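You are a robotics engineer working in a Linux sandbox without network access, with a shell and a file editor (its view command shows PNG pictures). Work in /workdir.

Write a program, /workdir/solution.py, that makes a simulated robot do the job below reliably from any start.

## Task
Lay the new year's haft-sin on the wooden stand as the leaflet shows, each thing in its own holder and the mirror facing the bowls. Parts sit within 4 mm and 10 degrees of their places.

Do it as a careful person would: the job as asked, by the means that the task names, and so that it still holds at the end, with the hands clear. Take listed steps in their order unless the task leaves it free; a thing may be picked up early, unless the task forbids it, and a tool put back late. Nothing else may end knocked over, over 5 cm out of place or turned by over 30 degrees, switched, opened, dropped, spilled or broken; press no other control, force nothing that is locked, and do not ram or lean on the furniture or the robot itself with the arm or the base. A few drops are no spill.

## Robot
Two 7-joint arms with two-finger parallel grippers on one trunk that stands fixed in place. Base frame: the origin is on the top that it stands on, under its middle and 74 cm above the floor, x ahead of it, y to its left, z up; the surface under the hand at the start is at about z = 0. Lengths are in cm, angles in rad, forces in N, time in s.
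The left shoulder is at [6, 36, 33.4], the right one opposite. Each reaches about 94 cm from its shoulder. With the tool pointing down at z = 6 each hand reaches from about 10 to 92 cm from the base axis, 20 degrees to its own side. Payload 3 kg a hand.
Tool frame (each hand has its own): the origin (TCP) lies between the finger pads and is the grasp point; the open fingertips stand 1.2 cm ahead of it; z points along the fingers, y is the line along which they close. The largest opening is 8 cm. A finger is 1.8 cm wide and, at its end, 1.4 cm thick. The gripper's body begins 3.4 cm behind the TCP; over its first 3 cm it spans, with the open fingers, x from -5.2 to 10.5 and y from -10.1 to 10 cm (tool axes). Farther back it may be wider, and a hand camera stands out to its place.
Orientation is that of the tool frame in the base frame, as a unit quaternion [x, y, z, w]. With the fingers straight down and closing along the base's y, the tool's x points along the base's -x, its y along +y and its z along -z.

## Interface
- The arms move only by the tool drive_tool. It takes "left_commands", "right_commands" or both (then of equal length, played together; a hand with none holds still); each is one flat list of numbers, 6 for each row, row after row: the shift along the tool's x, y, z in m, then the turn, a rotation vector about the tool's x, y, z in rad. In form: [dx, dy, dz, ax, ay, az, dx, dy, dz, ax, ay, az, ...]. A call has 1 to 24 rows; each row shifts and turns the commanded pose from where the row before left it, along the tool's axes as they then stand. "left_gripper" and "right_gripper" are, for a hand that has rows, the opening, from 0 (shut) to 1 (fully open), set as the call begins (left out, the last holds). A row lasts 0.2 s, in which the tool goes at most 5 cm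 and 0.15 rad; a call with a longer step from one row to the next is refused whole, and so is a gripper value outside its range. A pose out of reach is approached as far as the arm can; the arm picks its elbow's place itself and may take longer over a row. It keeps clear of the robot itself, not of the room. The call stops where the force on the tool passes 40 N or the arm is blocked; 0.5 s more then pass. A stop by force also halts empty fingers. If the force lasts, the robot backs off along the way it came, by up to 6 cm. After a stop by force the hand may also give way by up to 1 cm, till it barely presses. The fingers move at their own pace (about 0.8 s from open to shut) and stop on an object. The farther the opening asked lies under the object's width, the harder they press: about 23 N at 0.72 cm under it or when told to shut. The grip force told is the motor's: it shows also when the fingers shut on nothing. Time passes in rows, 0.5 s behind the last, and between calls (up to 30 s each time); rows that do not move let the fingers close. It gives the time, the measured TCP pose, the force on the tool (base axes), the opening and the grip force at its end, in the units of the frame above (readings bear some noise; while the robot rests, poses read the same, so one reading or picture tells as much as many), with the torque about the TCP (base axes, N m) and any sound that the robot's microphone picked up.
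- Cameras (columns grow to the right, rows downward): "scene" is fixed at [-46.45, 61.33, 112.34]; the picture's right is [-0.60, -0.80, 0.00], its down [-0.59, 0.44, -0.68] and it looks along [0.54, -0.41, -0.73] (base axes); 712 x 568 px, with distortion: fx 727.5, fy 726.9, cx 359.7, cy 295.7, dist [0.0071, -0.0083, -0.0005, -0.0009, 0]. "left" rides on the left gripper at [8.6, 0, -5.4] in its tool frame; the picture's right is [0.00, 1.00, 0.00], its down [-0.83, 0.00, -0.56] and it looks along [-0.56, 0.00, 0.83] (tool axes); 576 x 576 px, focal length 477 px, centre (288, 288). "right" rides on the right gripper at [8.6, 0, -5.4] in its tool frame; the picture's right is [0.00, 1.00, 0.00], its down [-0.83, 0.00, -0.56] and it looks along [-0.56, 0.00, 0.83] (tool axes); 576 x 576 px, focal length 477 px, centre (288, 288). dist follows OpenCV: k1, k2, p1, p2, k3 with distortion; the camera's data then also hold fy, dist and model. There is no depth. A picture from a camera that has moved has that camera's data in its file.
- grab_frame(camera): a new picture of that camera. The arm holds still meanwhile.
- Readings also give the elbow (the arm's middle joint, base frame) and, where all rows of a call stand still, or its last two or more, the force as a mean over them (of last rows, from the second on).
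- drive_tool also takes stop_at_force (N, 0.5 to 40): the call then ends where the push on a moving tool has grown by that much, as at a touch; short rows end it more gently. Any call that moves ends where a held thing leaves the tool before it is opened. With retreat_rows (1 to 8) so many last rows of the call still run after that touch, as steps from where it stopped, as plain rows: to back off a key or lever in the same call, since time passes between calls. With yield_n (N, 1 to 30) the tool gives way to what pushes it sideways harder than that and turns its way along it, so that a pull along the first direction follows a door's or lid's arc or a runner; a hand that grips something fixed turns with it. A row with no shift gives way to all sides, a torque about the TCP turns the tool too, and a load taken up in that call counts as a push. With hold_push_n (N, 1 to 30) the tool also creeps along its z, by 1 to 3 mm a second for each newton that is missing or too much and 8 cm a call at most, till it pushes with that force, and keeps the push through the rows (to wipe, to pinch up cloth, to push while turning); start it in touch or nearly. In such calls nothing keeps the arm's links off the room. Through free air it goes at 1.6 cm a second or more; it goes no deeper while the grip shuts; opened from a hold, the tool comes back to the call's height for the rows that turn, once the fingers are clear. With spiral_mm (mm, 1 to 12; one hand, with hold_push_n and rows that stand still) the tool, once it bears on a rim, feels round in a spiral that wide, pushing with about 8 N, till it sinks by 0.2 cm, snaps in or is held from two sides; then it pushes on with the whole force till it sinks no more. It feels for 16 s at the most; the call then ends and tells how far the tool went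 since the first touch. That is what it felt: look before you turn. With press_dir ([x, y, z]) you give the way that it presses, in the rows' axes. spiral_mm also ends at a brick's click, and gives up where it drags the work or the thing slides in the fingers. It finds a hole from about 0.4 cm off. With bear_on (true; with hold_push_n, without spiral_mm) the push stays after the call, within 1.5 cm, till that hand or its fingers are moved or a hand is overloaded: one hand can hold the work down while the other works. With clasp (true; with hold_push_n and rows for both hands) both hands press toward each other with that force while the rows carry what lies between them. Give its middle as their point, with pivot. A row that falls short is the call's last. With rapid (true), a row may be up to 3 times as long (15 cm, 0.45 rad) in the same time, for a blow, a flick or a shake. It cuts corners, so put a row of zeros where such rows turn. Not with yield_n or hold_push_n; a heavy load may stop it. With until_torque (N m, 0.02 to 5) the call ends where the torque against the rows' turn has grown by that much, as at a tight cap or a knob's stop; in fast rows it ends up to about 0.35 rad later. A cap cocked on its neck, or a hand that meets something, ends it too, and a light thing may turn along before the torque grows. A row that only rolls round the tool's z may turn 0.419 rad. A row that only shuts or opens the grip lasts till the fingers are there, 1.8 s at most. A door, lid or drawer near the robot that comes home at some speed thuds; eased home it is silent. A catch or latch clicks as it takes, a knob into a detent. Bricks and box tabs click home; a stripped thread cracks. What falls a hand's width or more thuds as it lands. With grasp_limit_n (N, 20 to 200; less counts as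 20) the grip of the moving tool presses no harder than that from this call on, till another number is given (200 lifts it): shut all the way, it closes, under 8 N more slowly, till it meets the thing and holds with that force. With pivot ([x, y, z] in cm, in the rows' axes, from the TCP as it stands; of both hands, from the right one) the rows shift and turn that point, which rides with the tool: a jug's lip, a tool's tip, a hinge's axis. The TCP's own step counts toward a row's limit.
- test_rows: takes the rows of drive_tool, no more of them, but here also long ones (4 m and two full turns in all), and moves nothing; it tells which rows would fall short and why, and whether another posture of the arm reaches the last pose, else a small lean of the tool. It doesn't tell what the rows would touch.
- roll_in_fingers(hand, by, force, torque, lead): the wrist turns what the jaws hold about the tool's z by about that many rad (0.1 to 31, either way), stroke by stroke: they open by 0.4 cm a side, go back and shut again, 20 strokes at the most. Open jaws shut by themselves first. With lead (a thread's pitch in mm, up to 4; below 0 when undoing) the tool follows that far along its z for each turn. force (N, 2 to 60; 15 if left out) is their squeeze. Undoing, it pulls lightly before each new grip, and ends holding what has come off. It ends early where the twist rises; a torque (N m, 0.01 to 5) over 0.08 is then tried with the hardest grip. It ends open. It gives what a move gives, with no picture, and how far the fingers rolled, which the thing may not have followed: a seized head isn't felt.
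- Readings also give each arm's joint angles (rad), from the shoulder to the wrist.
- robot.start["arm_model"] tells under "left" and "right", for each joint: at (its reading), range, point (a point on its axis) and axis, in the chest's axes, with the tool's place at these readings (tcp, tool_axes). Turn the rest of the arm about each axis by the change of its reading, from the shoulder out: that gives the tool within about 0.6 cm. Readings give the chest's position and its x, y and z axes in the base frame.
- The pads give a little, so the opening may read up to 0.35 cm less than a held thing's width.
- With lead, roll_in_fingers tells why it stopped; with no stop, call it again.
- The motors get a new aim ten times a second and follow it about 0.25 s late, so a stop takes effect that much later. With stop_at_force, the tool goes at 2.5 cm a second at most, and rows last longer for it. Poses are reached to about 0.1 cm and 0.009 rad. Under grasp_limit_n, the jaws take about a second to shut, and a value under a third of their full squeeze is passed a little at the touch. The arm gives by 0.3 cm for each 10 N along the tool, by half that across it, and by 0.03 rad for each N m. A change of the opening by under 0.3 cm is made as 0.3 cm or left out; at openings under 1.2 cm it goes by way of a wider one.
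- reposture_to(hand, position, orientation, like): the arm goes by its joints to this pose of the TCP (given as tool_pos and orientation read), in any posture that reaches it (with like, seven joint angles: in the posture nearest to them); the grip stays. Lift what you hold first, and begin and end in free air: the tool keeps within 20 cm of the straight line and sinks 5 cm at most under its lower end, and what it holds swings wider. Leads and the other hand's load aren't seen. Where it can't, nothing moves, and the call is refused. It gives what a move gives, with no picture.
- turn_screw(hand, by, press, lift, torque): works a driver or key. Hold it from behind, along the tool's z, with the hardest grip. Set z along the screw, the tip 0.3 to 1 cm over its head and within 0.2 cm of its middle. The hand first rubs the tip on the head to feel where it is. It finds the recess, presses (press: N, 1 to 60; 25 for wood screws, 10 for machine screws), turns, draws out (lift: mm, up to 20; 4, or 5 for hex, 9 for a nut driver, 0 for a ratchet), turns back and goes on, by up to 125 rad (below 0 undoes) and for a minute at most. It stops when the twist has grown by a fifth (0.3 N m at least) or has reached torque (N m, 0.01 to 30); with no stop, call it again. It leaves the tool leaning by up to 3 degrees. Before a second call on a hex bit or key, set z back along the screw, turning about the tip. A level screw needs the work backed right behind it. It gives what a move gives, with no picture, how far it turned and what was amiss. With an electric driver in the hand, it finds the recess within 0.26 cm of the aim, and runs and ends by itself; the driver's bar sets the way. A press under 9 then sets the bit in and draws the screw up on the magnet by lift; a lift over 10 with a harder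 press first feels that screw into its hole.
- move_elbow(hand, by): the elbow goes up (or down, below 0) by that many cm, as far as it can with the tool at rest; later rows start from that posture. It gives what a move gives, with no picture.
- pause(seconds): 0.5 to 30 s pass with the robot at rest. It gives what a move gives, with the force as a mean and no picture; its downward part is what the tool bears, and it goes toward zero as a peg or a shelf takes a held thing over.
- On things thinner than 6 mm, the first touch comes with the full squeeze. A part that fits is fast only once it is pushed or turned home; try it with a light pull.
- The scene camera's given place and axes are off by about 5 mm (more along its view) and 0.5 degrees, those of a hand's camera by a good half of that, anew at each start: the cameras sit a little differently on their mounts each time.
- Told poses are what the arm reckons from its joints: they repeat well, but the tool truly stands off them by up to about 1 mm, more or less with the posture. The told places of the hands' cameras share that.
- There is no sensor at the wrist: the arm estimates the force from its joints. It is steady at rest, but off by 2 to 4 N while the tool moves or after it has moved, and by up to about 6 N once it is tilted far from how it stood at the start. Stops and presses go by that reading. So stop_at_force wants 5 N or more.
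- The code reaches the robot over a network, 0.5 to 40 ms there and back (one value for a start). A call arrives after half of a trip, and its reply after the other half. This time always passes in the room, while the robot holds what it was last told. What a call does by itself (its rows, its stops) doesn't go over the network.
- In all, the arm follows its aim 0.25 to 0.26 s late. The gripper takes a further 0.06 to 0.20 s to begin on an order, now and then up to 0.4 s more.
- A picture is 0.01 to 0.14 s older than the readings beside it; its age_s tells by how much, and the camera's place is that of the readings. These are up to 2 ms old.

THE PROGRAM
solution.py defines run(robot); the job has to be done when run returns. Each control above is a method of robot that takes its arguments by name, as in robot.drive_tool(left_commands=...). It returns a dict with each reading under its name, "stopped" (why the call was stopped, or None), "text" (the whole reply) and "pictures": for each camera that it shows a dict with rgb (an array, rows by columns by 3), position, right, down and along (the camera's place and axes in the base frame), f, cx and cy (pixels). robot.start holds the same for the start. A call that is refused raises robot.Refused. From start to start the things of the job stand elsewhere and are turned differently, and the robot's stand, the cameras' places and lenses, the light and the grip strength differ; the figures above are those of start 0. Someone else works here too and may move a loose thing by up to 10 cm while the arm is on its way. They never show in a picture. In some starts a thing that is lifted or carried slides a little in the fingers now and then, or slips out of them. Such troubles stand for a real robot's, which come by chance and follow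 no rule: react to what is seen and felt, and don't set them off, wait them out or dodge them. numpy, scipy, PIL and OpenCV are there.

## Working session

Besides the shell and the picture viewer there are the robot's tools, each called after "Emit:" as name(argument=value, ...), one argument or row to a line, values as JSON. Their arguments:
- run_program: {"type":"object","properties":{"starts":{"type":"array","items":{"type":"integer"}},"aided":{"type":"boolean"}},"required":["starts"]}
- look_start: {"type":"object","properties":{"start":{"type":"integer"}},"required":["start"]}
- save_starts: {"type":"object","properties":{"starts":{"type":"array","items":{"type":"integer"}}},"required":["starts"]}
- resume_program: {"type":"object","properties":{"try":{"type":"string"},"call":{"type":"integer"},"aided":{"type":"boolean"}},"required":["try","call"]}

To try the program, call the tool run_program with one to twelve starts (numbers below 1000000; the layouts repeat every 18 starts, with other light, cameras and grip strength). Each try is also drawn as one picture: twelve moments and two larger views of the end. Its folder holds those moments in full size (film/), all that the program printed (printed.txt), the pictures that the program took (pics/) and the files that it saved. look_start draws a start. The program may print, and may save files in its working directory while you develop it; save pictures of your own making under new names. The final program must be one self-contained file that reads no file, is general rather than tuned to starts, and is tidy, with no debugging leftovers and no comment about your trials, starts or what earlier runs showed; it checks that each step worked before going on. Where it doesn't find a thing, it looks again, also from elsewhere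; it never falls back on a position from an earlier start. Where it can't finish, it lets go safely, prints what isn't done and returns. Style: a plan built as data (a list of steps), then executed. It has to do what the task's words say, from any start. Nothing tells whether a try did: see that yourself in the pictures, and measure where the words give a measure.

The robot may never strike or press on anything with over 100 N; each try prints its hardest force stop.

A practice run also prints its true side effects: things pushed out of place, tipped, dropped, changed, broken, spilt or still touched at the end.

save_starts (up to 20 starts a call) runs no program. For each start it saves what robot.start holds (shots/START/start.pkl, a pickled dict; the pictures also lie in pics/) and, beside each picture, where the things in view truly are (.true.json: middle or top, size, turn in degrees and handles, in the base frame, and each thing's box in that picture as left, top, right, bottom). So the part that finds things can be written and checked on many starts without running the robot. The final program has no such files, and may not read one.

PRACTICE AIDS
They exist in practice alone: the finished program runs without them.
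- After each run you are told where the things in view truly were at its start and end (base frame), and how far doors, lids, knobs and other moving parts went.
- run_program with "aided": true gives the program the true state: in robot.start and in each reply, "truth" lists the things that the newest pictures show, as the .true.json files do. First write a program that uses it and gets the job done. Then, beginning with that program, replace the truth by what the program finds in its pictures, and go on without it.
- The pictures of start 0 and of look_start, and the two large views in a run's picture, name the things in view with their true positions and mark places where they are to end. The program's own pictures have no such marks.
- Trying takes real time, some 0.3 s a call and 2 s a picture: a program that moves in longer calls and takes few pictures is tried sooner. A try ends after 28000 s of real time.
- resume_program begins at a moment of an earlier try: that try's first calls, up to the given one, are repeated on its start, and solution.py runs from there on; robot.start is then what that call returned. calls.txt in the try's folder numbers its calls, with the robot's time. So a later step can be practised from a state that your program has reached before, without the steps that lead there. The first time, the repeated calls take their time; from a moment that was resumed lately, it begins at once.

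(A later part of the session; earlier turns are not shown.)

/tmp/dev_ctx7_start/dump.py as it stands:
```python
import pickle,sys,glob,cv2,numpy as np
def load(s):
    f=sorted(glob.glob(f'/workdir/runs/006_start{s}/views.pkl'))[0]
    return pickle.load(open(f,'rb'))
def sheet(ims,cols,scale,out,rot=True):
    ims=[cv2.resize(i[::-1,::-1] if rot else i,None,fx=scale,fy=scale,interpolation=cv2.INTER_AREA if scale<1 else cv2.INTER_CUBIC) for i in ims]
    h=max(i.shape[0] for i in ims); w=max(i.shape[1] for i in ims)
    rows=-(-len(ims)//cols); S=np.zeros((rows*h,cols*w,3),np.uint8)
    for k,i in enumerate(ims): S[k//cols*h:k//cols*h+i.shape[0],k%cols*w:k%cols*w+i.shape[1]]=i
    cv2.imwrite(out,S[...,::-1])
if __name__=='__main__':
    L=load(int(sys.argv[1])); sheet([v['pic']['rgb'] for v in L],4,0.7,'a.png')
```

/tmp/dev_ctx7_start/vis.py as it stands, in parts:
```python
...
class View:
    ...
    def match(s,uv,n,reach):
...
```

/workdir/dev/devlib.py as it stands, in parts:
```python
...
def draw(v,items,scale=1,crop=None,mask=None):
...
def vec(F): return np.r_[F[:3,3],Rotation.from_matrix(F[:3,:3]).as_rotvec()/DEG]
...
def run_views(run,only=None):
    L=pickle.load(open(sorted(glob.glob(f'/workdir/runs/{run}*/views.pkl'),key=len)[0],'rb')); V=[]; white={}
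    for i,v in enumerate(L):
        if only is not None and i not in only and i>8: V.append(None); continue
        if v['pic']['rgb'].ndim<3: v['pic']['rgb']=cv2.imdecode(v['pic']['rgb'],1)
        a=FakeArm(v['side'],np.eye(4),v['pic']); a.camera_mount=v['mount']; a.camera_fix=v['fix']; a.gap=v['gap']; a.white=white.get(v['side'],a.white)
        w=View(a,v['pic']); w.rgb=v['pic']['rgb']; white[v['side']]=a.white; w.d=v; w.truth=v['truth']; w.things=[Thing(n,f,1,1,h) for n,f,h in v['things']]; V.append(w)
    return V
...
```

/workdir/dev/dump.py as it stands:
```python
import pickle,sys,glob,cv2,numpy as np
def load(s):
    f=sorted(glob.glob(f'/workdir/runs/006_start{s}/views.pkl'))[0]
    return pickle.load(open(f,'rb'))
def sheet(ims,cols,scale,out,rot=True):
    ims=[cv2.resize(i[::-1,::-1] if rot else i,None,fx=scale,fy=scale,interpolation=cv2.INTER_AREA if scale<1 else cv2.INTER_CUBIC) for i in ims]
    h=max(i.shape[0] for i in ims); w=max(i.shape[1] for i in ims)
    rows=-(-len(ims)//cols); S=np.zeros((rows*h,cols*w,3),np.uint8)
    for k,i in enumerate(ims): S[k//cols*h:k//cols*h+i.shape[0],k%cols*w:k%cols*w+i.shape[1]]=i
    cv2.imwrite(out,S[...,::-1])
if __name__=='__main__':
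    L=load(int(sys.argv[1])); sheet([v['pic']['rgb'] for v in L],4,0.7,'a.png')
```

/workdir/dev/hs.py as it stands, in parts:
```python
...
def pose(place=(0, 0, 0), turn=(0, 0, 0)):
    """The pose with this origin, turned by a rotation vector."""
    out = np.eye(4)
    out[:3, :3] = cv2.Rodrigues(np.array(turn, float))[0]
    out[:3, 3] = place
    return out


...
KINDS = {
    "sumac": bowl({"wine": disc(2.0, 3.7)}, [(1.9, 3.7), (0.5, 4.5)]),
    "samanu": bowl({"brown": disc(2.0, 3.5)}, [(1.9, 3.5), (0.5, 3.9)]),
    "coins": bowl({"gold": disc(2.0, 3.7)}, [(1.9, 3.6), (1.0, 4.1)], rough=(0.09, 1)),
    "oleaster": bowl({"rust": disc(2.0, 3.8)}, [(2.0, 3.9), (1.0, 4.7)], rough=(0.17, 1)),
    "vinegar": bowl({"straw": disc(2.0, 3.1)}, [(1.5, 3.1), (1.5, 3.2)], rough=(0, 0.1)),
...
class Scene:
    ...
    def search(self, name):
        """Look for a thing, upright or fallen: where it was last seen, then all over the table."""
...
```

```bash
cd /workdir/runs && for s in 8 15; do echo "=== $s"; awk '/^LAY garlic/{c++} c>=1 && c<=3' 025_start$s/trace.txt | grep -v "refused\|NO TRAVEL" | head -50 | cut -c1-200; done
```

```text
=== 8
LAY garlic back left ring t 437.6 call 283
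  route garlic ('right', array([  21.47,  -52.16,   15.85, -100.  ,  -48.  ]), array([ 34.53, -11.54,  15.85, 144.  , -48.  ]), np.float64(8.9), 3.4, 0.0) cpu 39
   v[49] pick garlic q0.98 a0.97 change [-0.02 -0.01  0.    0.    0.    0.  ] tilt 0.0 err [-0.01 -0.09  0.  ] truetilt 0
  held [-2.58  0.    2.28] gap 5.44
   v50 stand a0.76 [ 0.01  0.05 -0.  ]
   v[50] sight_in_hand garlic q0.91 a0.80 change [ 0.17  0.   -0.32 -0.05 -4.77  0.  ] tilt 5.2 err [-0.14  0.15 -0.18] truetilt 1
   touch miss [0.07 0.05 0.31] gap 5.44 True
   v[51] sits garlic q0.12 a0.13 change [-0.48  0.3   0.   -0.35 -0.17  0.  ] tilt 0.4 err [ 0.65 -0.44  1.4 ] truetilt 34
  sits False garlic off [-0.48  0.3  -0.  ] tilt 0.4 q0.12
   v[52, 53, 54] sits garlic q0.64 a0.51 change [-0.48  0.24  0.25 -1.01 -5.81 -0.  ] tilt 6.1 err [ 0.16 -0.2   1.66] truetilt 34
  sits False garlic off [-0.96  0.54  0.25] tilt 6.1 q0.64
LAY garlic back left ring t 505.9 call 325
  SEARCH ('garlic',) [ 34.53 -11.54   2.  ]
  FOUND [ 33.42 -10.43   5.44] tilt 32 az 172 q0.74 a0.51 err [0.02 0.37 1.86] truetilt 34 v 64
  route garlic ('left', array([ 33.39, -10.43,  12.67, 171.6 , -31.  ]), array([ 34.53, -11.54,  12.67, 264.  ,   1.17]), np.float64(7.2), 2.9, np.float64(0.0)) cpu 70
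   v[66] pick garlic q0.56 a0.39 change [ 0.    0.04  0.   -0.    0.38 -3.15] tilt 32.5 err [-0.05 -0.07  1.86] truetilt 34
  held [0.02 0.   2.95] gap 5.48
   v67 stand a0.75 [0.07 0.04 0.01]
   v[67] sight_in_hand garlic q0.41 a0.35 change [ 0.07 -0.06 -0.16  0.44 -1.68 -0.  ] tilt 2.0 err [-0.05  0.08  1.03] truetilt 10
   touch miss [-0.04 -0.06  0.9 ] gap 5.48 True
  watch True [(-135, 28)]
   v69 stand a0.76 [ 0.07  0.03 -0.  ]
   v68 stand a0.58 [0.06 0.04 0.04]
   v[69, 68] sight_in_hand garlic q0.41 a0.36 change [ 0.04 -0.08 -0.13 -0.04 -1.28 -0.  ] tilt 0.3 err [-0.01  0.06  1.  ] truetilt 10
   v[69, 68] sight_in_hand garlic q0.45 a0.41 change [ 0.13 -0.05 -0.22  0.06 -2.47  0.  ] tilt 0.8 err [-0.   -0.04  0.91] truetilt 10
   touch miss [-0.04  0.09  0.78] gap 5.48 True
   v[70] sits garlic q0.36 a0.33 change [-0.5  -0.43  0.    0.5  -0.09 -0.  ] tilt 0.5 err [-0.08 -0.46  0.6 ] truetilt 17
  sits False garlic off [-0.5  -0.43  0.  ] tilt 0.5 q0.36
   v[71, 72, 73] sits garlic q0.64 a0.49 change [ 0.11  0.38  0.2   2.03  1.65 -0.  ] tilt 3.0 err [ 0.04 -0.08  0.8 ] truetilt 17
  sits False garlic off [-0.39 -0.05  0.2 ] tilt 3.0 q0.64
LAY garlic back left ring t 671.1 call 420
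  SEARCH ('garlic',) [ 34.53 -11.54   2.  ]
  FOUND [ 34.23 -11.87   4.55] tilt 19 az 67 q0.64 a0.44 err [ 0.13 -0.37  0.18] truetilt 17 v 98
  route garlic ('left', array([ 34.23, -11.86,  14.42,  67.4 , -21.  ]), array([ 34.53, -11.54,  14.42, -92.  ,  -1.8 ]), np.float64(10.1), 2.9, np.float64(0.0)) cpu 137
   v[100] pick garlic q0.64 a0.45 change [ 0.21 -0.02  0.    0.    0.12  0.65] tilt 18.9 err [0.03 0.1  0.18] truetilt 17
  held [-0.22  0.    3.12] gap 5.52
   DROP at [34.17, -11.39, 12.72]
  TROUBLE the left hand did not arrive: stopped in row 6 (left hand): the held thing left the tool; the commanded pose is now the measured one t 908.7 call 545
LAY inspect t 911.2 call 547
   v101 stand a0.79 [-0.03  0.07  0.  ]
   v101 stand a0.80 [-0. -0.  0.]
  SEARCH ('garlic',) [ 34.17 -11.37   2.  ]
  FOUND [ 33.59 -14.46   4.64] tilt 79 az -110 q0.73 a0.65 err [-0.01  0.14  1.85] truetilt 75 v 113
   v[101, 102, 103] sits apple q1.00 a0.80 change [ 0.11 -0.06  0.    0.21  0.07  0.  ] tilt 0.2 err [-0.05  0.    0.  ] truetilt 0
  sits True apple off [ 0.11 -0.06  0.  ] tilt 0.2 q1.00
   v[101, 102, 103] sits candle q1.00 a0.74 change [-0.06 -0.    0.   -0.03 -0.15 -0.  ] tilt 0.2 err [-0.01 -0.03  0.  ] truetilt 0
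  sits True candle off [-0.06 -0.    0.  ] tilt 0.2 q1.00
   v[101, 103] sits candle q1.00 a0.83 change [-0.04  0.02  0.   -0.1  -0.09  0.  ] tilt 0.1 err [-0.02 -0.01  0.  ] truetilt 0
  sits True candle off [-0.04  0.02  0.  ] tilt 0.1 q1.00
   v[101, 102, 103] sits wheatgrass q1.00 a0.59 change [ 0.02 -0.02  0.   -1.27  0.86  0.  ] tilt 1.5 err [0.05 0.05 0.  ] truetilt 0
=== 15
LAY garlic back left ring t 482.1 call 316
  route garlic ('right', array([ 32.52, -46.44,  15.85, -20.  , -36.  ]), array([ 34.54,  -1.61,  15.85, 148.  , -36.  ]), np.float64(7.5), 3.4, 0.0) cpu 46
   v[56] pick garlic q0.00 a0.00 change [0. 0. 0. 0. 0. 0.] tilt 0.0 err [5.59 3.77 0.  ] truetilt 0
  TROUBLE the garlic is not under the hand t 500.3 call 328
LAY inspect t 500.3 call 328
   v57 stand a0.89 [0.01 0.07 0.  ]
   v57 stand a0.89 [0.01 0.   0.  ]
  SEARCH ('garlic',) [ 32.39 -46.43   2.  ]
  FOUND [ 26.77 -50.26   2.85] tilt 0 az 0 q0.97 a0.68 err [-0.03 -0.06  0.  ] truetilt 0 v 70
   v[57, 58, 59, 60] sits mirror q0.78 a0.71 change [-0.02  0.05  0.    0.16 -0.27  0.  ] tilt 0.3 err [-0.01 -0.08  0.  ] truetilt 0
  sits True mirror off [-0.02  0.05  0.  ] tilt 0.3 q0.78
   v[71, 72, 73] sits mirror q1.00 a0.75 change [-0.03  0.02 -0.07 -0.22  0.29  0.  ] tilt 0.1 err [-0.04 -0.06 -0.07] truetilt 0
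  sits True mirror off [-0.05  0.07 -0.07] tilt 0.1 q1.00
   v[57, 58, 59, 60] sits candle q1.00 a0.79 change [-0.01  0.04  0.   -0.15 -0.25  0.  ] tilt 0.3 err [-0.04 -0.09  0.  ] truetilt 0
  sits True candle off [-0.01  0.04  0.  ] tilt 0.3 q1.00
   v[57, 58, 59, 60] sits wheatgrass q1.00 a0.71 change [ 0.09 -0.07 -0.   -1.42  1.26  0.  ] tilt 1.9 err [ 0.1  -0.08  0.  ] truetilt 0
  sits True wheatgrass off [ 0.09 -0.07  0.  ] tilt 1.9 q1.00
   v[57, 58, 59, 60] sits apple q1.00 a0.87 change [ 0.05 -0.22  0.    0.27 -0.61  0.  ] tilt 0.7 err [-0.06 -0.13  0.  ] truetilt 0
  sits True apple off [ 0.05 -0.22 -0.  ] tilt 0.7 q1.00
   v[57, 59, 60] sits candle q1.00 a0.86 change [-0.03 -0.01  0.   -0.01 -0.43  0.  ] tilt 0.4 err [ 0.01 -0.13  0.  ] truetilt 0
  sits True candle off [-0.03 -0.01  0.  ] tilt 0.4 q1.00
LAY garlic back left ring t 623.0 call 396
  route garlic ('right', array([ 26.77, -50.26,  15.9 , -60.  , -36.  ]), array([ 34.54,  -1.61,  15.9 , 144.  , -36.  ]), np.float64(8.3), 3.4, 0.0) cpu 76
   v[75] pick garlic q1.00 a0.92 change [0.   0.05 0.   0.   0.   0.  ] tilt 0.0 err [0.01 0.05 0.  ] truetilt 0
  held [-1.94  0.    2.78] gap 5.42
   v76 stand a0.73 [ 0.02 -0.01 -0.03]
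   v[76] sight_in_hand garlic q0.99 a0.70 change [ 0.09 -0.   -0.02 -0.18 -2.13  0.  ] tilt 2.1 err [-0.05 -0.03  0.11] truetilt 2
   touch miss [-0.09  0.08  0.53] gap 5.42 True
  watch True [(-135, 28)]
   v78 stand a0.68 [0.   0.01 0.02]
   v77 stand a0.77 [-0.24 -0.08 -0.14]
   v[78, 77] sight_in_hand garlic q0.83 a0.64 change [ 0.08 -0.   -0.04  0.1  -2.02  0.  ] tilt 0.0 err [-0.04 -0.05  0.24] truetilt 5
   v[78, 77] sight_in_hand garlic q0.88 a0.66 change [ 0.05 -0.01 -0.39  0.04  3.39  0.  ] tilt 5.6 err [ 0.03 -0.09 -0.09] truetilt 5
   touch miss [-0.03  0.11  0.49] gap 5.42 True
   v[79] sits garlic q0.00 a0.02 change [-0.25  0.15  0.   -0.03 -0.03  0.  ] tilt 0.0 err [ 2.79 -2.16  1.3 ] truetilt 86
  sits False garlic off [-0.25  0.15  0.  ] tilt 0.0 q0.00
   v[80, 81, 82] sits garlic q0.00 a0.16 change [ 0.04  0.39 -0.12  1.43  5.6   0.  ] tilt 5.7 err [ 2.82 -1.77  1.19] truetilt 86
  sits False garlic off [-0.21  0.54 -0.12] tilt 5.7 q0.00
LAY garlic back left ring t 700.1 call 446
  SEARCH ('garlic',) [34.54 -1.61  2.  ]
  FOUND [30.83  1.62  2.14] tilt 143 az 73 q0.51 a0.50 err [-0.67  0.92 -0.81] truetilt 86 v 117
  MAKE WAY
  TROUBLE no arm can bring the garlic to its place t 1007.3 call 607
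LAY inspect t 1007.3 call 607
   v118 stand a0.87 [0.01 0.03 0.  ]
   v118 stand a0.87 [ 0.01 -0.02  0.  ]
  SEARCH ('garlic',) [30.83  1.62  2.  ]
  TROUBLE DEADEND the garlic was not found
VERDICT BAD [33.2, -10.0, 2.1] apple [ 0.1 -0.2  0. ] tilt 0 garlic [-3.   2.2 -1.3] tilt 86 yellow egg [14.1  2.4 -1.8] tilt 0 blue egg [ 13.9 -43.5  -1.8] tilt 0 samanu [ 4.3 37.7 -1.8] tilt 0 sumac
END t 2447.7 cpu 461 views 249 MB 283
```

```bash
cd /workdir/runs && for s in 9 12 13 14; do echo "=== $s"; awk '/^LAY/{p=0} /^LAY garlic/{p=1} p' 025_start$s/trace.txt | grep -v "refused\|NO TRAVEL" | head -30 | cut -c1-200; done; cat ../dev/devlib.py
```

```text
=== 9
LAY garlic back left ring t 319.6 call 222
  route garlic ('right', array([  50.71,    0.81,   18.26, -180.  ,    0.  ]), array([ 34.51,  18.5 ,  18.26, -96.  ,   0.  ]), np.float64(7.6), 3.4, 0.0) cpu 29
   v[39] pick garlic q0.79 a0.68 change [0.02 0.01 0.   0.   0.   0.  ] tilt 0.0 err [-0.03  0.01  0.  ] truetilt 0
  held [-0.03 -0.    3.41] gap 5.41
   v40 stand a0.87 [-0.03  0.06 -0.02]
   v[40] sight_in_hand garlic q0.77 a0.58 change [ 0.03 -0.    0.09  0.53  0.17 -0.  ] tilt 0.6 err [0.04 0.05 0.1 ] truetilt 0
   touch miss [0.03 0.01 0.1 ] gap 5.41 True
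   v[41] sits garlic q0.72 a0.58 change [ 0.04 -0.03  0.   -1.71 -0.03 -0.  ] tilt 1.7 err [-0.05 -0.14  0.  ] truetilt 0
  sits True garlic off [ 0.04 -0.03  0.  ] tilt 1.7 q0.72
   v[42, 43, 44] sits garlic q0.99 a0.78 change [0.02 0.13 0.19 3.58 0.4  0.  ] tilt 1.9 err [-0.02 -0.01  0.19] truetilt 0
  sits True garlic off [0.07 0.09 0.19] tilt 1.9 q0.99
=== 12
LAY garlic back left ring t 359.5 call 229
  route garlic ('right', array([ 16.6 , -20.56,  15.86,  68.  , -36.  ]), array([ 34.51,   8.42,  15.86, 144.  , -36.  ]), np.float64(8.6), 3.4, 0.0) cpu 31
   v[39] pick garlic q1.00 a0.93 change [ 0.06 -0.04  0.    0.    0.    0.  ] tilt 0.0 err [ 0.01 -0.03  0.  ] truetilt 0
  held [-1.96  0.    2.78] gap 5.43
   v40 stand a0.68 [ 0.07 -0.04  0.  ]
   v[40] sight_in_hand garlic q1.00 a0.73 change [ 0.08 -0.01  0.08  0.17  0.36  0.  ] tilt 0.5 err [0.06 0.09 0.14] truetilt 0
   touch miss [0.09 0.05 0.08] gap 5.43 True
   v[41] sits garlic q1.00 a0.87 change [ 0.1   0.04  0.   -2.5  -0.82 -0.  ] tilt 2.6 err [ 0.01 -0.03  0.  ] truetilt 0
  sits True garlic off [0.1  0.04 0.  ] tilt 2.6 q1.00
=== 13
LAY garlic back left ring t 350.9 call 243
  TROUBLE the garlic is not where it was seen t 374.5 call 254
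LAY garlic back left ring t 1193.1 call 810
  route garlic ('left', array([ 14.29, -16.31,  13.54,  36.  , -36.  ]), array([ 34.6 ,  18.5 ,  13.54, 136.  , -36.  ]), np.float64(13.0), 3.4, 0.0) cpu 211
   v[139] pick garlic q1.00 a0.91 change [-0.05  0.01  0.    0.    0.   -0.  ] tilt 0.0 err [0.03 0.01 0.  ] truetilt 0
  held [-1.99  0.    2.72] gap 5.5
   v140 stand a0.63 [-0.07  0.02  0.  ]
   v[140] sight_in_hand garlic q0.99 a0.73 change [ 0.19 -0.   -0.16 -0.01 -3.3   0.  ] tilt 3.5 err [-0.05  0.12  0.23] truetilt 4
   touch miss [-0.05  0.04  0.57] gap 5.45 True
  watch True [(60, 29)]
   v142 stand a0.69 [-0.07  0.01  0.02]
   v141 stand a0.69 [-0.07 -0.01 -0.02]
   v[142, 141] sight_in_hand garlic q0.87 a0.65 change [ 0.2  -0.02 -0.05  0.16 -1.03  0.  ] tilt 2.2 err [0.05 0.09 0.49] truetilt 6
   v[142, 141] sight_in_hand garlic q0.81 a0.60 change [ 0.19 -0.01 -0.15  2.64 -1.58 -0.  ] tilt 2.9 err [0.03 0.06 0.4 ] truetilt 6
   touch miss [-0.01  0.06  0.6 ] gap 5.45 True
   v[143] sits garlic q1.00 a0.81 change [ 0.   -0.04  0.    0.19  0.41  0.  ] tilt 0.5 err [0.1  0.05 0.  ] truetilt 0
  sits True garlic off [ 0.   -0.04  0.  ] tilt 0.5 q1.00
=== 14
LAY garlic back left ring t 341.8 call 237
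  route garlic ('right', array([ 17.61, -10.58,  15.83,  40.  , -24.  ]), array([ 34.43,  13.59,  15.83, 148.  , -24.  ]), np.float64(7.5), 3.4, 0.0) cpu 29
   v[42] pick garlic q1.00 a0.90 change [-0.18  0.07  0.    0.    0.    0.  ] tilt 0.0 err [0.03 0.07 0.  ] truetilt 0
  held [-1.42  0.    3.11] gap 5.48
   v43 stand a0.72 [-0.1   0.1  -0.03]
   v[43] sight_in_hand garlic q0.89 a0.90 change [-0.01 -0.01  0.11  0.08  0.06 -0.  ] tilt 0.5 err [-0.1   0.16  0.11] truetilt 0
   touch miss [-0.01  0.07  0.18] gap 5.48 True
   v[44] sits garlic q0.95 a0.74 change [-0.05  0.11  0.    0.09  0.52  0.  ] tilt 0.5 err [-0.12  0.1   0.  ] truetilt 0
  sits True garlic off [-0.05  0.11  0.  ] tilt 0.5 q0.95
import pickle,sys,glob,cv2,numpy as np,time
sys.path.insert(0,'/workdir/dev')
import hs
from hs import *
from dump import load,sheet
np.set_printoptions(precision=2,suppress=True,linewidth=170)
NAMES={'sumac bowl':'sumac','samanu bowl':'samanu','coin bowl':'coins','oleaster bowl':'oleaster','vinegar bowl':'vinegar','garlic bowl':'garlic','wheatgrass bowl':'wheatgrass','small apple':'apple','brass mirror':'mirror','red taper candle':'candle','blue wooden egg':'blue egg','yellow wooden egg':'yellow egg','leaflet':'leaflet','candle holder':'rack','egg rest':'egg rest','wooden stand':'stand'}
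class FakeArm:
    def __init__(s,side,tool,pic):
        s.side=side; s.gap=8.0; s.camera_fix=np.eye(4); s.camera_mount=np.linalg.inv(tool)@camera_frame(pic); s.white=np.full(3,5.2,"f4")
def views_of(s):
    L=load(s); arms={}; V=[]
    for v in L:
        if v['side'] not in arms: arms[v['side']]=FakeArm(v['side'],v['tool'],v['pic'])
        w=View(arms[v['side']],v['pic']); w.rgb=v['pic']['rgb']; w.tag=v['tag']; w.truth=v['truth']; V.append(w)
    T=[]
    for v in L:
        for x in v['truth']:
            if not any(x['name']==t['name'] and np.allclose(x['centre'],t['centre'],atol=.5) for t in T): T.append(x)
    return arms,V,pickle.load(open("/workdir/dev/lay.pkl","rb"))[s%18]
def draw(v,items,scale=1,crop=None,mask=None):
    im=v.rgb.astype("u1")
    if mask is not None: im[mask<.5]//=2
    im=cv2.resize(im,None,fx=scale,fy=scale,interpolation=cv2.INTER_CUBIC); allp=[]
    for frame,shapes in items:
        p,n=v.contours(frame,shapes) if isinstance(shapes,Kind) else v.outline(frame,shapes,3); uv=(v.project(moved(frame,p))+.5)*scale-.5; allp.append(uv)
        for u in uv:
            if abs(u).max()<5000: cv2.circle(im,(int(round(u[0])),int(round(u[1]))),0 if scale<2 else 1,(255,0,255),-1)
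    if crop:
        uv=np.vstack(allp); c=(uv.min(0)+uv.max(0))/2
        im=cv2.getRectSubPix(im,(crop,crop),(float(int(c[0])),float(int(c[1]))))
    return im
def vec(F): return np.r_[F[:3,3],Rotation.from_matrix(F[:3,:3]).as_rotvec()/DEG]
def true_frame(t):
    n=NAMES[t['name']]; F=pose((t['centre'][0],t['centre'][1],t['foot_top_z'][0]),(0,0,(t['yaw']+90)*DEG if not KINDS[n].round else 0))
    if n=='leaflet': F=F@pose((-9.65,0,0))
    return F
def calibrated(s):
    FX=pickle.load(open('/workdir/dev/fx.pkl','rb')); arms,V,T=views_of(s)
    for side in arms: arms[side].camera_fix=FX[s,side]
    return arms,V,pickle.load(open("/workdir/dev/lay.pkl","rb"))[s%18]
def old_views(run):
    B=pickle.load(open(f'/workdir/runs/{run}_start12/log.pkl','rb')); fx=np.load('/workdir/dev/ba1.npy'); out=[]
    for b in B:
        if b['cam']=='scene': out.append(None); continue
        st=b['st']; side=b['cam']; tool=pose(st[side+'_tool_pos'],Rotation.from_quat(st[side+'_orientation']).as_rotvec())
        a=FakeArm(side,tool,b['pic']); f=fx[:6] if side=='right' else fx[6:12]; a.camera_fix=pose(f[:3],f[3:]); a.gap=st[side+'_finger_gap']
        out.append(View(a,b['pic']))
    return out
def run_views(run,only=None):
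    L=pickle.load(open(sorted(glob.glob(f'/workdir/runs/{run}*/views.pkl'),key=len)[0],'rb')); V=[]; white={}
    for i,v in enumerate(L):
        if only is not None and i not in only and i>8: V.append(None); continue
        if v['pic']['rgb'].ndim<3: v['pic']['rgb']=cv2.imdecode(v['pic']['rgb'],1)
        a=FakeArm(v['side'],np.eye(4),v['pic']); a.camera_mount=v['mount']; a.camera_fix=v['fix']; a.gap=v['gap']; a.white=white.get(v['side'],a.white)
        w=View(a,v['pic']); w.rgb=v['pic']['rgb']; white[v['side']]=a.white; w.d=v; w.truth=v['truth']; w.things=[Thing(n,f,1,1,h) for n,f,h in v['things']]; V.append(w)
    return V
def show_fits(V,idx,cols=3,scale=1,out='a.png',only=None,pick=slice(None)):
    sheet([draw(V[i],[(f[3],KINDS[f[1]]) for f in V[i].d['fits'] if only is None or f[1]==only][pick],scale) for i in idx],cols,1,out)
def case_views(c):
    V=[]; white={}
    for v in c['views']:
        pic=dict(v['pic']); 
        if pic['rgb'].ndim<3: pic['rgb']=cv2.imdecode(pic['rgb'],1)
        a=FakeArm(v['side'],np.eye(4),pic); a.camera_mount=v['mount']; a.camera_fix=v['fix']; a.gap=v['gap']; a.white=white.get(v['side'],a.white)
        w=View(a,pic); w.rgb=pic['rgb']; white[v['side']]=a.white; w.d=v; w.truth=v['truth']; w.things=[Thing(n,f,1,1,h) for n,f,h in v['things']]; V.append(w)
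    return V
def crop_at(v,p,size=110,scale=1.6,im=None):
    u=v.project(np.array(p,float)); return cv2.resize(cv2.getRectSubPix(v.rgb if im is None else im,(size,size),(float(u[0]),float(u[1]))),None,fx=scale,fy=scale,interpolation=cv2.INTER_CUBIC)
```

```bash
cd /workdir/dev && export OMP_NUM_THREADS=1 OPENBLAS_NUM_THREADS=1 && cat > t_g.py <<'E'
from devlib import *
A=run_views('025_start8',only=[49,50,51,52]); B=run_views('025_start15',only=[75,76,77,78,79])
ims=[draw(V[i],[(f[3],KINDS[f[1]]) for f in V[i].d['fits'] if f[1]=='garlic'][-1:] or [(pose(),KINDS['garlic'])]) for V,i in ((A,49),(A,50),(A,51),(B,76),(B,77),(B,79))]
sheet(ims,3,1,'a.png')
for V,idx in ((A,[49,50,51,52]),(B,[75,76,77,78,79])):
    for i in idx:
        print(i,V[i].d['call'],V[i].d['gap'],vec(V[i].d['tool']),[ {k:t[k] for k in ('centre','tilt','foot_top_z')} for t in V[i].truth if t['name']=='garlic bowl'])
E
python t_g.py; sed -n 296,310p ../runs/025_start8/calls.txt | cut -c1-260
```

```text
49 295 7.1 [  20.75  -56.53    7.39 -108.3   -90.95  -48.5 ] [{'centre': [21.5, -52.1, 2.9], 'tilt': 0, 'foot_top_z': [0.0, 5.7]}]
50 305 5.44 [ 34.57 -11.56   8.54 145.19 -47.23  64.25] [{'centre': [34.5, -11.6, 7.9], 'tilt': 1, 'foot_top_z': [5.0, 10.8]}]
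51 313 7.04 [ 30.8   -8.65   9.49 141.51 -45.46  70.18] [{'centre': [33.4, -10.8, 5.0], 'tilt': 34, 'foot_top_z': [0.4, 9.5]}]
52 319 7.96 [  30.05  -15.25   33.02   63.56 -153.22    8.53] [{'centre': [33.4, -10.8, 5.0], 'tilt': 34, 'foot_top_z': [0.4, 9.5]}]
75 405 7.07 [  28.51  -53.26    8.29  -73.4  -127.75  -23.85] [{'centre': [26.8, -50.2, 2.9], 'tilt': 0, 'foot_top_z': [0.0, 5.7]}]
76 414 5.42 [ 34.47  -1.63   8.51 153.87 -49.03  49.37] [{'centre': [34.5, -1.7, 8.0], 'tilt': 2, 'foot_top_z': [5.0, 11.0]}]
77 422 7.97 [ 51.65  15.43  22.77 151.31  62.76 -40.54] [{'centre': [34.6, -1.6, 8.0], 'tilt': 5, 'foot_top_z': [4.9, 11.2]}]
78 424 5.42 [ 34.53  -1.55   8.53 152.42 -48.94  52.67] [{'centre': [34.6, -1.6, 8.0], 'tilt': 5, 'foot_top_z': [4.9, 11.2]}]
79 434 7.1 [ 31.61   0.56  10.46 152.84 -49.02  52.08] [{'centre': [31.5, 0.7, 4.5], 'tilt': 86, 'foot_top_z': [0.5, 8.6]}]
296 457.6 s drive_tool
297 460.1 s drive_tool
298 461.8 s drive_tool
299 464.1 s drive_tool
300 468.1 s drive_tool
301 472.0 s drive_tool
302 475.9 s drive_tool
303 477.4 s drive_tool
304 478.5 s pause
305 478.5 s grab_frame
306 479.6 s drive_tool
307 482.4 s drive_tool
308 483.3 s reposture_to
309 484.3 s drive_tool
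310 485.2 s drive_tool
```

View /workdir/dev/a.png

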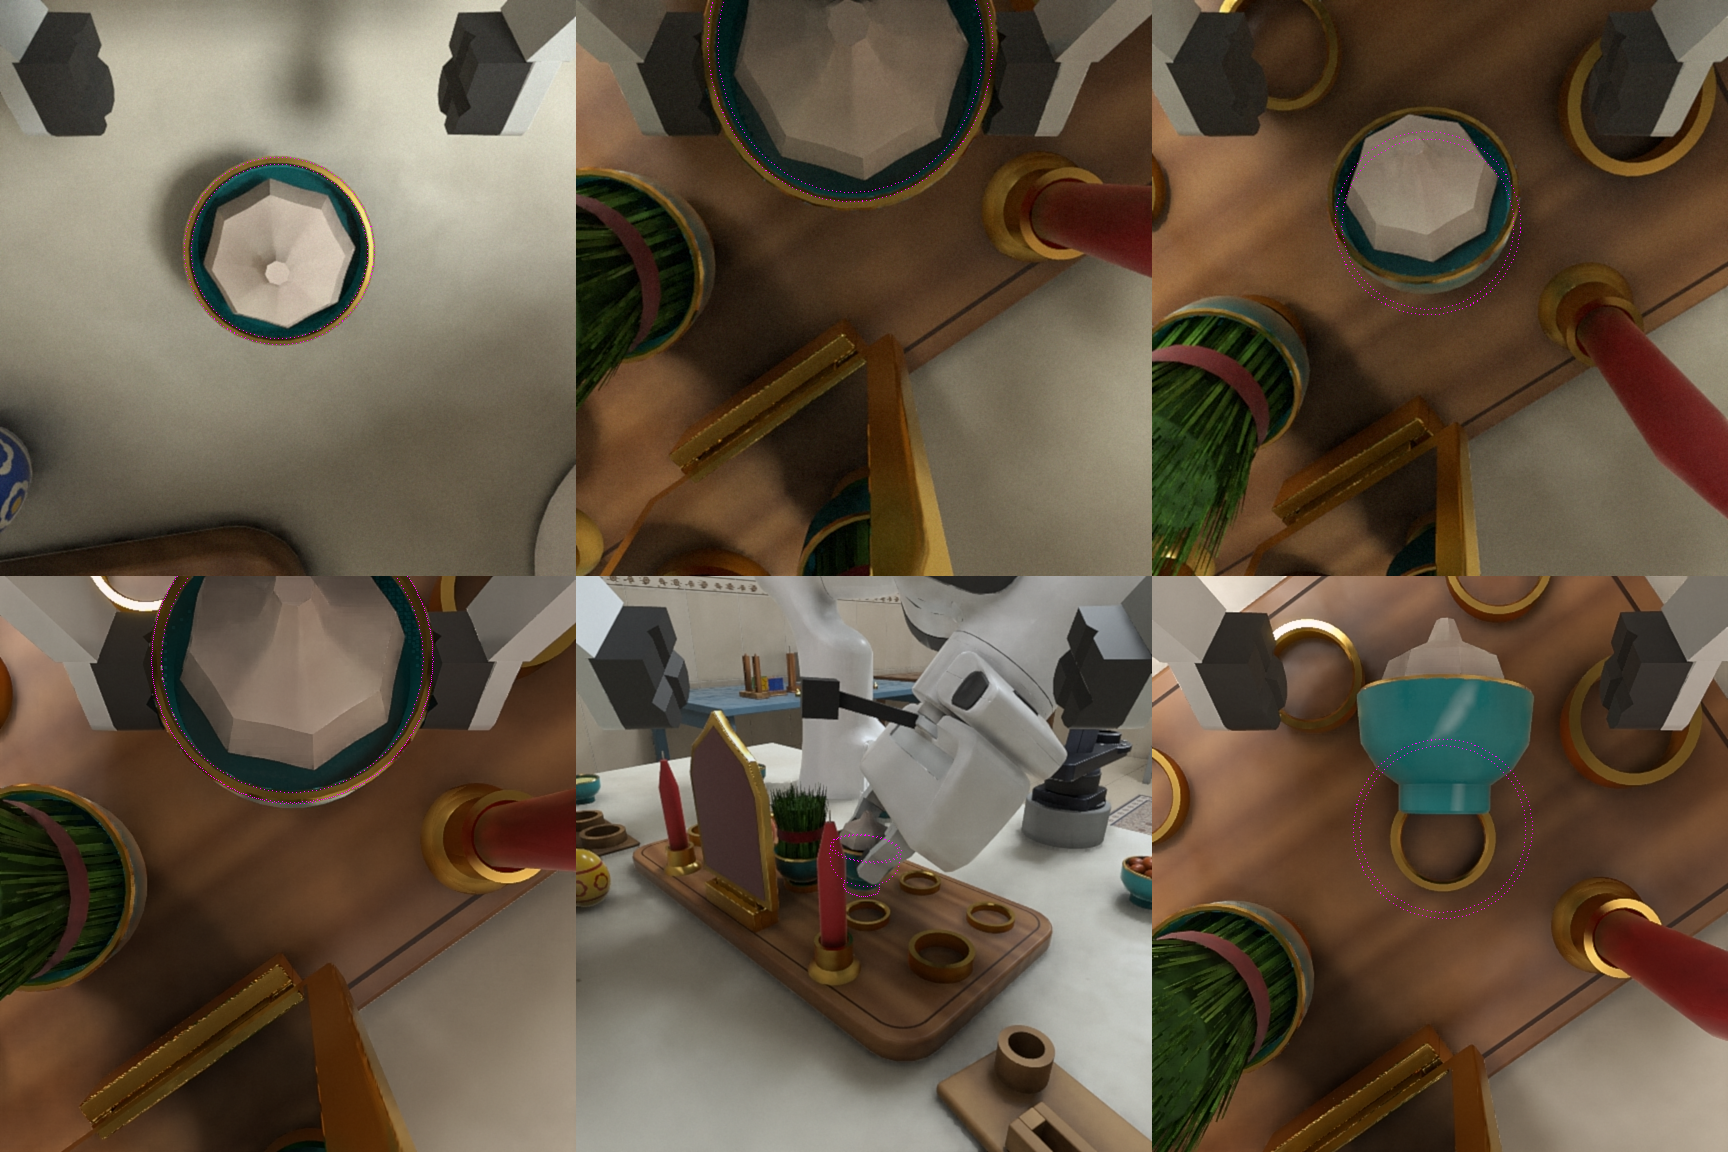

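```bash
cd /workdir/dev && cat > t_touch.py <<'E'
import re,glob,sys,numpy as np
rows=[]
for f in sorted(sum([glob.glob(f'/workdir/runs/{r}_*/trace.txt') for r in sys.argv[1].split(',')],[])):
    cur=None
    for l in open(f):
        m=re.match(r"  route (.+?) \('(\w+)', array\(\[(.+?)\]\), array\(\[(.+?)\]\)",l)
        if m:
            e=[float(x) for x in m[4].split(',')]; cur=dict(run=f.split('/')[3][1:].replace('_start','s'),name=m[1],side=m[2][0],yaw=e[3],lean=e[4],ev=[]); rows.append(cur); continue
        if not cur: continue
        m=re.search(r"sight_in_hand .* a(\S+) change \[(.+?)\] tilt (\S+) err \[(.+?)\] truetilt (\d+)",l)
        if m: c=[float(x) for x in m[2].split()]; cur['last']=f"x{c[0]:+.2f} z{c[2]:+.2f} r{c[4]:+.1f}/T{m[5]}"
        m=re.search(r"touch miss \[(.+?)\]",l)
        if m: cur['ev'].append(f"[{cur.get('last','')} -> {float(m[1].split()[2]):.2f}]")
        m=re.match(r"  sits (\w+)",l)
        if m and 'res' not in cur: cur['res']=m[1]
        if l.startswith('LAY'): cur=None
names=sys.argv[2].split(',')
for r in sorted(rows,key=lambda r:(r['name']=='garlic',r['name']=='wheatgrass',r['lean'])):
    if r['name'] in names and r['ev']: print(r['run'],r['name'][:5],r['side'],int(r['lean']),*r['ev'],'' if r.get('res')=='True' else r.get('res'))
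E
python t_touch.py 022,024,025 garlic,wheatgrass; echo;  python t_touch.py 024,025 sumac,samanu,coins,oleaster,vinegar
```

```text
24s10 wheat r -62 [x-0.00 z-0.00 r-0.0/T0 -> -0.04] 
24s0 wheat l -58 [x+0.00 z+0.00 r+0.0/T0 -> 0.03] 
24s11 wheat r -58 [x-0.00 z+0.00 r+0.0/T0 -> 0.02] 
24s7 wheat l -58 [x+0.70 z+0.44 r-1.9/T3 -> 0.47] [x+0.57 z+0.51 r-1.1/T4 -> 0.51] [x+0.56 z+0.52 r-1.1/T3 -> 0.57] [x+0.40 z+0.65 r-1.6/T3 -> 0.62] [x+0.47 z+0.60 r-0.6/T4 -> 0.58] [x+0.54 z+0.55 r-0.1/T3 -> 0.56] [x+0.63 z+0.53 r+1.1/T3 -> 0.53] [x+0.63 z+0.52 r-0.1/T1 -> 0.50] [x+0.50 z+0.58 r-1.1/T3 -> 0.58] [x+0.61 z+0.52 r-0.4/T4 -> 0.52] [x+0.61 z+0.52 r-0.4/T4 -> -0.61] None
24s7 wheat l -58 [x+0.34 z+0.02 r-0.5/T2 -> 0.66] [x+0.41 z+0.02 r+0.3/T2 -> 0.64] [x+0.08 z+0.19 r+0.2/T2 -> 1.29] [x-0.02 z-0.29 r+0.5/T2 -> 0.50] [x-0.16 z-0.24 r+0.7/T1 -> 0.66] [x-0.28 z-0.16 r+0.5/T1 -> 0.73] [x-0.29 z-0.14 r+0.5/T1 -> 0.73] [x-0.03 z-0.30 r+1.0/T1 -> 0.66] [x-0.04 z-0.29 r+0.9/T0 -> 0.75] [x-0.15 z-0.22 r+1.4/T2 -> 0.20] 
24s8 wheat l -58 [x+0.16 z+0.08 r+1.5/T1 -> 0.12] 
24s9 wheat l -58 [x+0.00 z+0.00 r+0.0/T0 -> 0.06] 
25s12 wheat r -58 [x-0.00 z+0.00 r+0.0/T0 -> -0.02] 
25s13 wheat l -58 [x-0.04 z+0.12 r-5.3/T0 -> 0.68] [x+0.16 z+0.08 r-4.0/T5 -> 0.16] 
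25s14 wheat l -58 [x+0.08 z+0.20 r-2.1/T0 -> 0.69] [x+0.05 z+0.21 r-1.2/T1 -> 0.21] 
25s15 wheat l -58 [x+0.13 z+0.17 r-0.1/T0 -> 0.61] [x+0.06 z+0.22 r-0.6/T1 -> 0.17] 
25s8 wheat l -58 [x-0.01 z+0.22 r-3.3/T0 -> 0.22] 
25s9 wheat l -58 [x-0.15 z+0.13 r-2.6/T0 -> 0.17] 
24s11 garli r -48 [x+0.11 z-0.02 r-0.0/T0 -> -0.00] 
24s8 garli r -48 [x+0.05 z-0.05 r-2.3/T0 -> -0.04] 
25s8 garli r -48 [x+0.17 z-0.32 r-4.8/T1 -> 0.31] False
25s12 garli r -36 [x+0.08 z+0.08 r+0.4/T0 -> 0.08] 
25s13 garli l -36 [x+0.19 z-0.16 r-3.3/T4 -> 0.57] [x+0.19 z-0.15 r-1.6/T6 -> 0.60] 
25s15 garli r -36 [x+0.09 z-0.02 r-2.1/T2 -> 0.53] [x+0.05 z-0.39 r+3.4/T5 -> 0.49] False
24s10 garli r -24 [x+0.18 z+0.05 r+1.5/T1 -> 0.11] 
24s7 garli r -24 [x+0.06 z-0.01 r+0.2/T0 -> 0.02] 
25s14 garli r -24 [x-0.01 z+0.11 r+0.1/T0 -> 0.18] 
24s0 garli l 0 [x+0.02 z+0.13 r-0.0/T0 -> 0.06] 
24s9 garli r 0 [x+0.04 z+0.07 r+0.1/T0 -> 0.09] 
25s9 garli r 0 [x+0.03 z+0.09 r+0.2/T0 -> 0.10] 
25s8 garli l 1 [x+0.07 z-0.16 r-1.7/T10 -> 0.90] [x+0.13 z-0.22 r-2.5/T10 -> 0.78] False

25s12 vineg r -60 [x+0.18 z-0.01 r+1.7/T0 -> 0.04] 
24s10 coins r -56 [ -> 0.13] None
24s10 saman l -48 [x+0.27 z-0.19 r-1.2/T0 -> 0.31] 
24s10 oleas l -48 [x+0.06 z+0.07 r+2.1/T1 -> 0.04] 
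24s0 sumac l -36 [x-0.13 z+0.10 r-0.9/T5 -> 0.47] [x-0.18 z+0.31 r+5.6/T6 -> 0.11] 
24s0 coins l -36 [x+0.05 z+0.04 r-1.4/T0 -> 0.01] 
24s11 vineg r -36 [x+0.11 z-0.01 r+0.0/T0 -> -0.02] 
24s11 coins r -36 [ -> -0.03] None
25s12 oleas r -36 [x+0.11 z-0.10 r-0.3/T0 -> 0.39] 
25s13 oleas l -36 [x+0.01 z-0.01 r-1.4/T0 -> 0.48] [x+0.02 z+0.33 r-5.7/T2 -> 0.93] False
24s0 saman l -24 [x+0.02 z-0.01 r+0.8/T0 -> 0.01] 
24s0 vineg r -24 [x+0.06 z-0.06 r+1.0/T1 -> -0.12] 
24s10 vineg l -24 [x+0.06 z+0.08 r+0.7/T1 -> 0.05] 
24s11 saman r -24 [x+0.04 z+0.13 r+0.6/T0 -> 0.12] 
24s11 sumac l -24 [x+0.06 z-0.06 r+0.7/T0 -> -0.09] 
24s11 oleas l -24 [x+0.03 z-0.07 r+0.8/T1 -> -0.03] 
24s7 saman r -24 [x+0.20 z-0.04 r+1.8/T2 -> 0.53] [x+0.59 z-0.36 r-18.1/T0 -> 0.54] 
24s7 sumac r -24 [x+0.08 z+0.04 r+0.2/T0 -> 0.47] [x+0.38 z-0.42 r-7.9/T1 -> 0.02] 
24s7 vineg l -24 [x+0.03 z+0.12 r+0.6/T1 -> 0.09] 
25s12 sumac l -24 [x+0.16 z-0.02 r+0.9/T1 -> -0.02] 
25s13 sumac r -24 [x+0.05 z-0.01 r+1.1/T0 -> -0.03] 
25s13 coins l -24 [x+0.02 z-0.07 r+0.4/T0 -> 0.38] 
25s14 sumac r -24 [x-0.00 z+0.09 r+0.6/T1 -> 0.52] [x-0.01 z+0.11 r+0.8/T0 -> 0.57] 
25s9 sumac r -24 [x+0.01 z+0.16 r+0.3/T0 -> 0.09] 
25s9 vineg r -24 [x+0.08 z-0.01 r+0.5/T0 -> -0.06] 
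25s9 oleas r -24 [x+0.10 z-0.08 r+0.8/T1 -> -0.05] 
24s0 oleas l -12 [x-0.03 z+0.04 r+0.1/T0 -> 0.04] 
25s12 coins r -12 [x+0.18 z-0.19 r+0.8/T0 -> -0.20] 
25s13 saman r -12 [x+0.01 z+0.01 r+0.3/T0 -> 0.08] 
25s14 saman l -12 [x+0.03 z+0.04 r+0.3/T0 -> 0.09] 
25s14 oleas r -12 [x+0.05 z+0.13 r+0.6/T1 -> 0.56] [x+0.03 z+0.19 r-0.2/T0 -> 0.80] 
24s10 coins l 0 [x+0.11 z-0.11 r+0.4/T0 -> -0.10] 
24s11 coins l 0 [x-0.17 z+0.11 r-0.3/T0 -> 0.60] [x-0.25 z+0.22 r-0.3/T1 -> 0.83] 
24s7 oleas l 0 [x+0.10 z-0.02 r+0.8/T0 -> -0.03] 
25s12 saman r 0 [x-0.14 z+0.14 r-0.4/T0 -> 0.16] 
25s13 vineg l 0 [x+0.14 z-0.02 r+0.1/T1 -> 0.58] [x+0.04 z+0.09 r-0.1/T1 -> 0.63] 
25s14 vineg l 0 [x+0.02 z-0.03 r+0.5/T1 -> -0.00] 
25s9 coins l 0 [x+0.16 z-0.08 r+0.5/T0 -> 0.49] [x+0.14 z-0.04 r+0.1/T1 -> 0.14] 
25s13 oleas r 12 [x-0.19 z+0.19 r-0.8/T2 -> 0.87] [x-0.17 z+0.18 r-0.8/T1 -> 0.30] 
24s10 sumac l 24 [x-0.24 z+0.10 r+2.0/T1 -> 0.15] False
25s14 coins l 24 [x-0.51 z+0.21 r+0.3/T1 -> 0.72] [x+0.69 z-0.43 r+7.6/T1 -> 0.17] 
25s9 saman l 24 [x-0.18 z+0.11 r+1.5/T0 -> 0.63] [x-0.20 z+0.11 r+1.5/T0 -> 0.17] 
24s7 coins l 36 [x-0.35 z+0.16 r-0.1/T0 -> 0.79] [x-0.33 z+0.15 r+0.3/T0 -> 0.84] False
```

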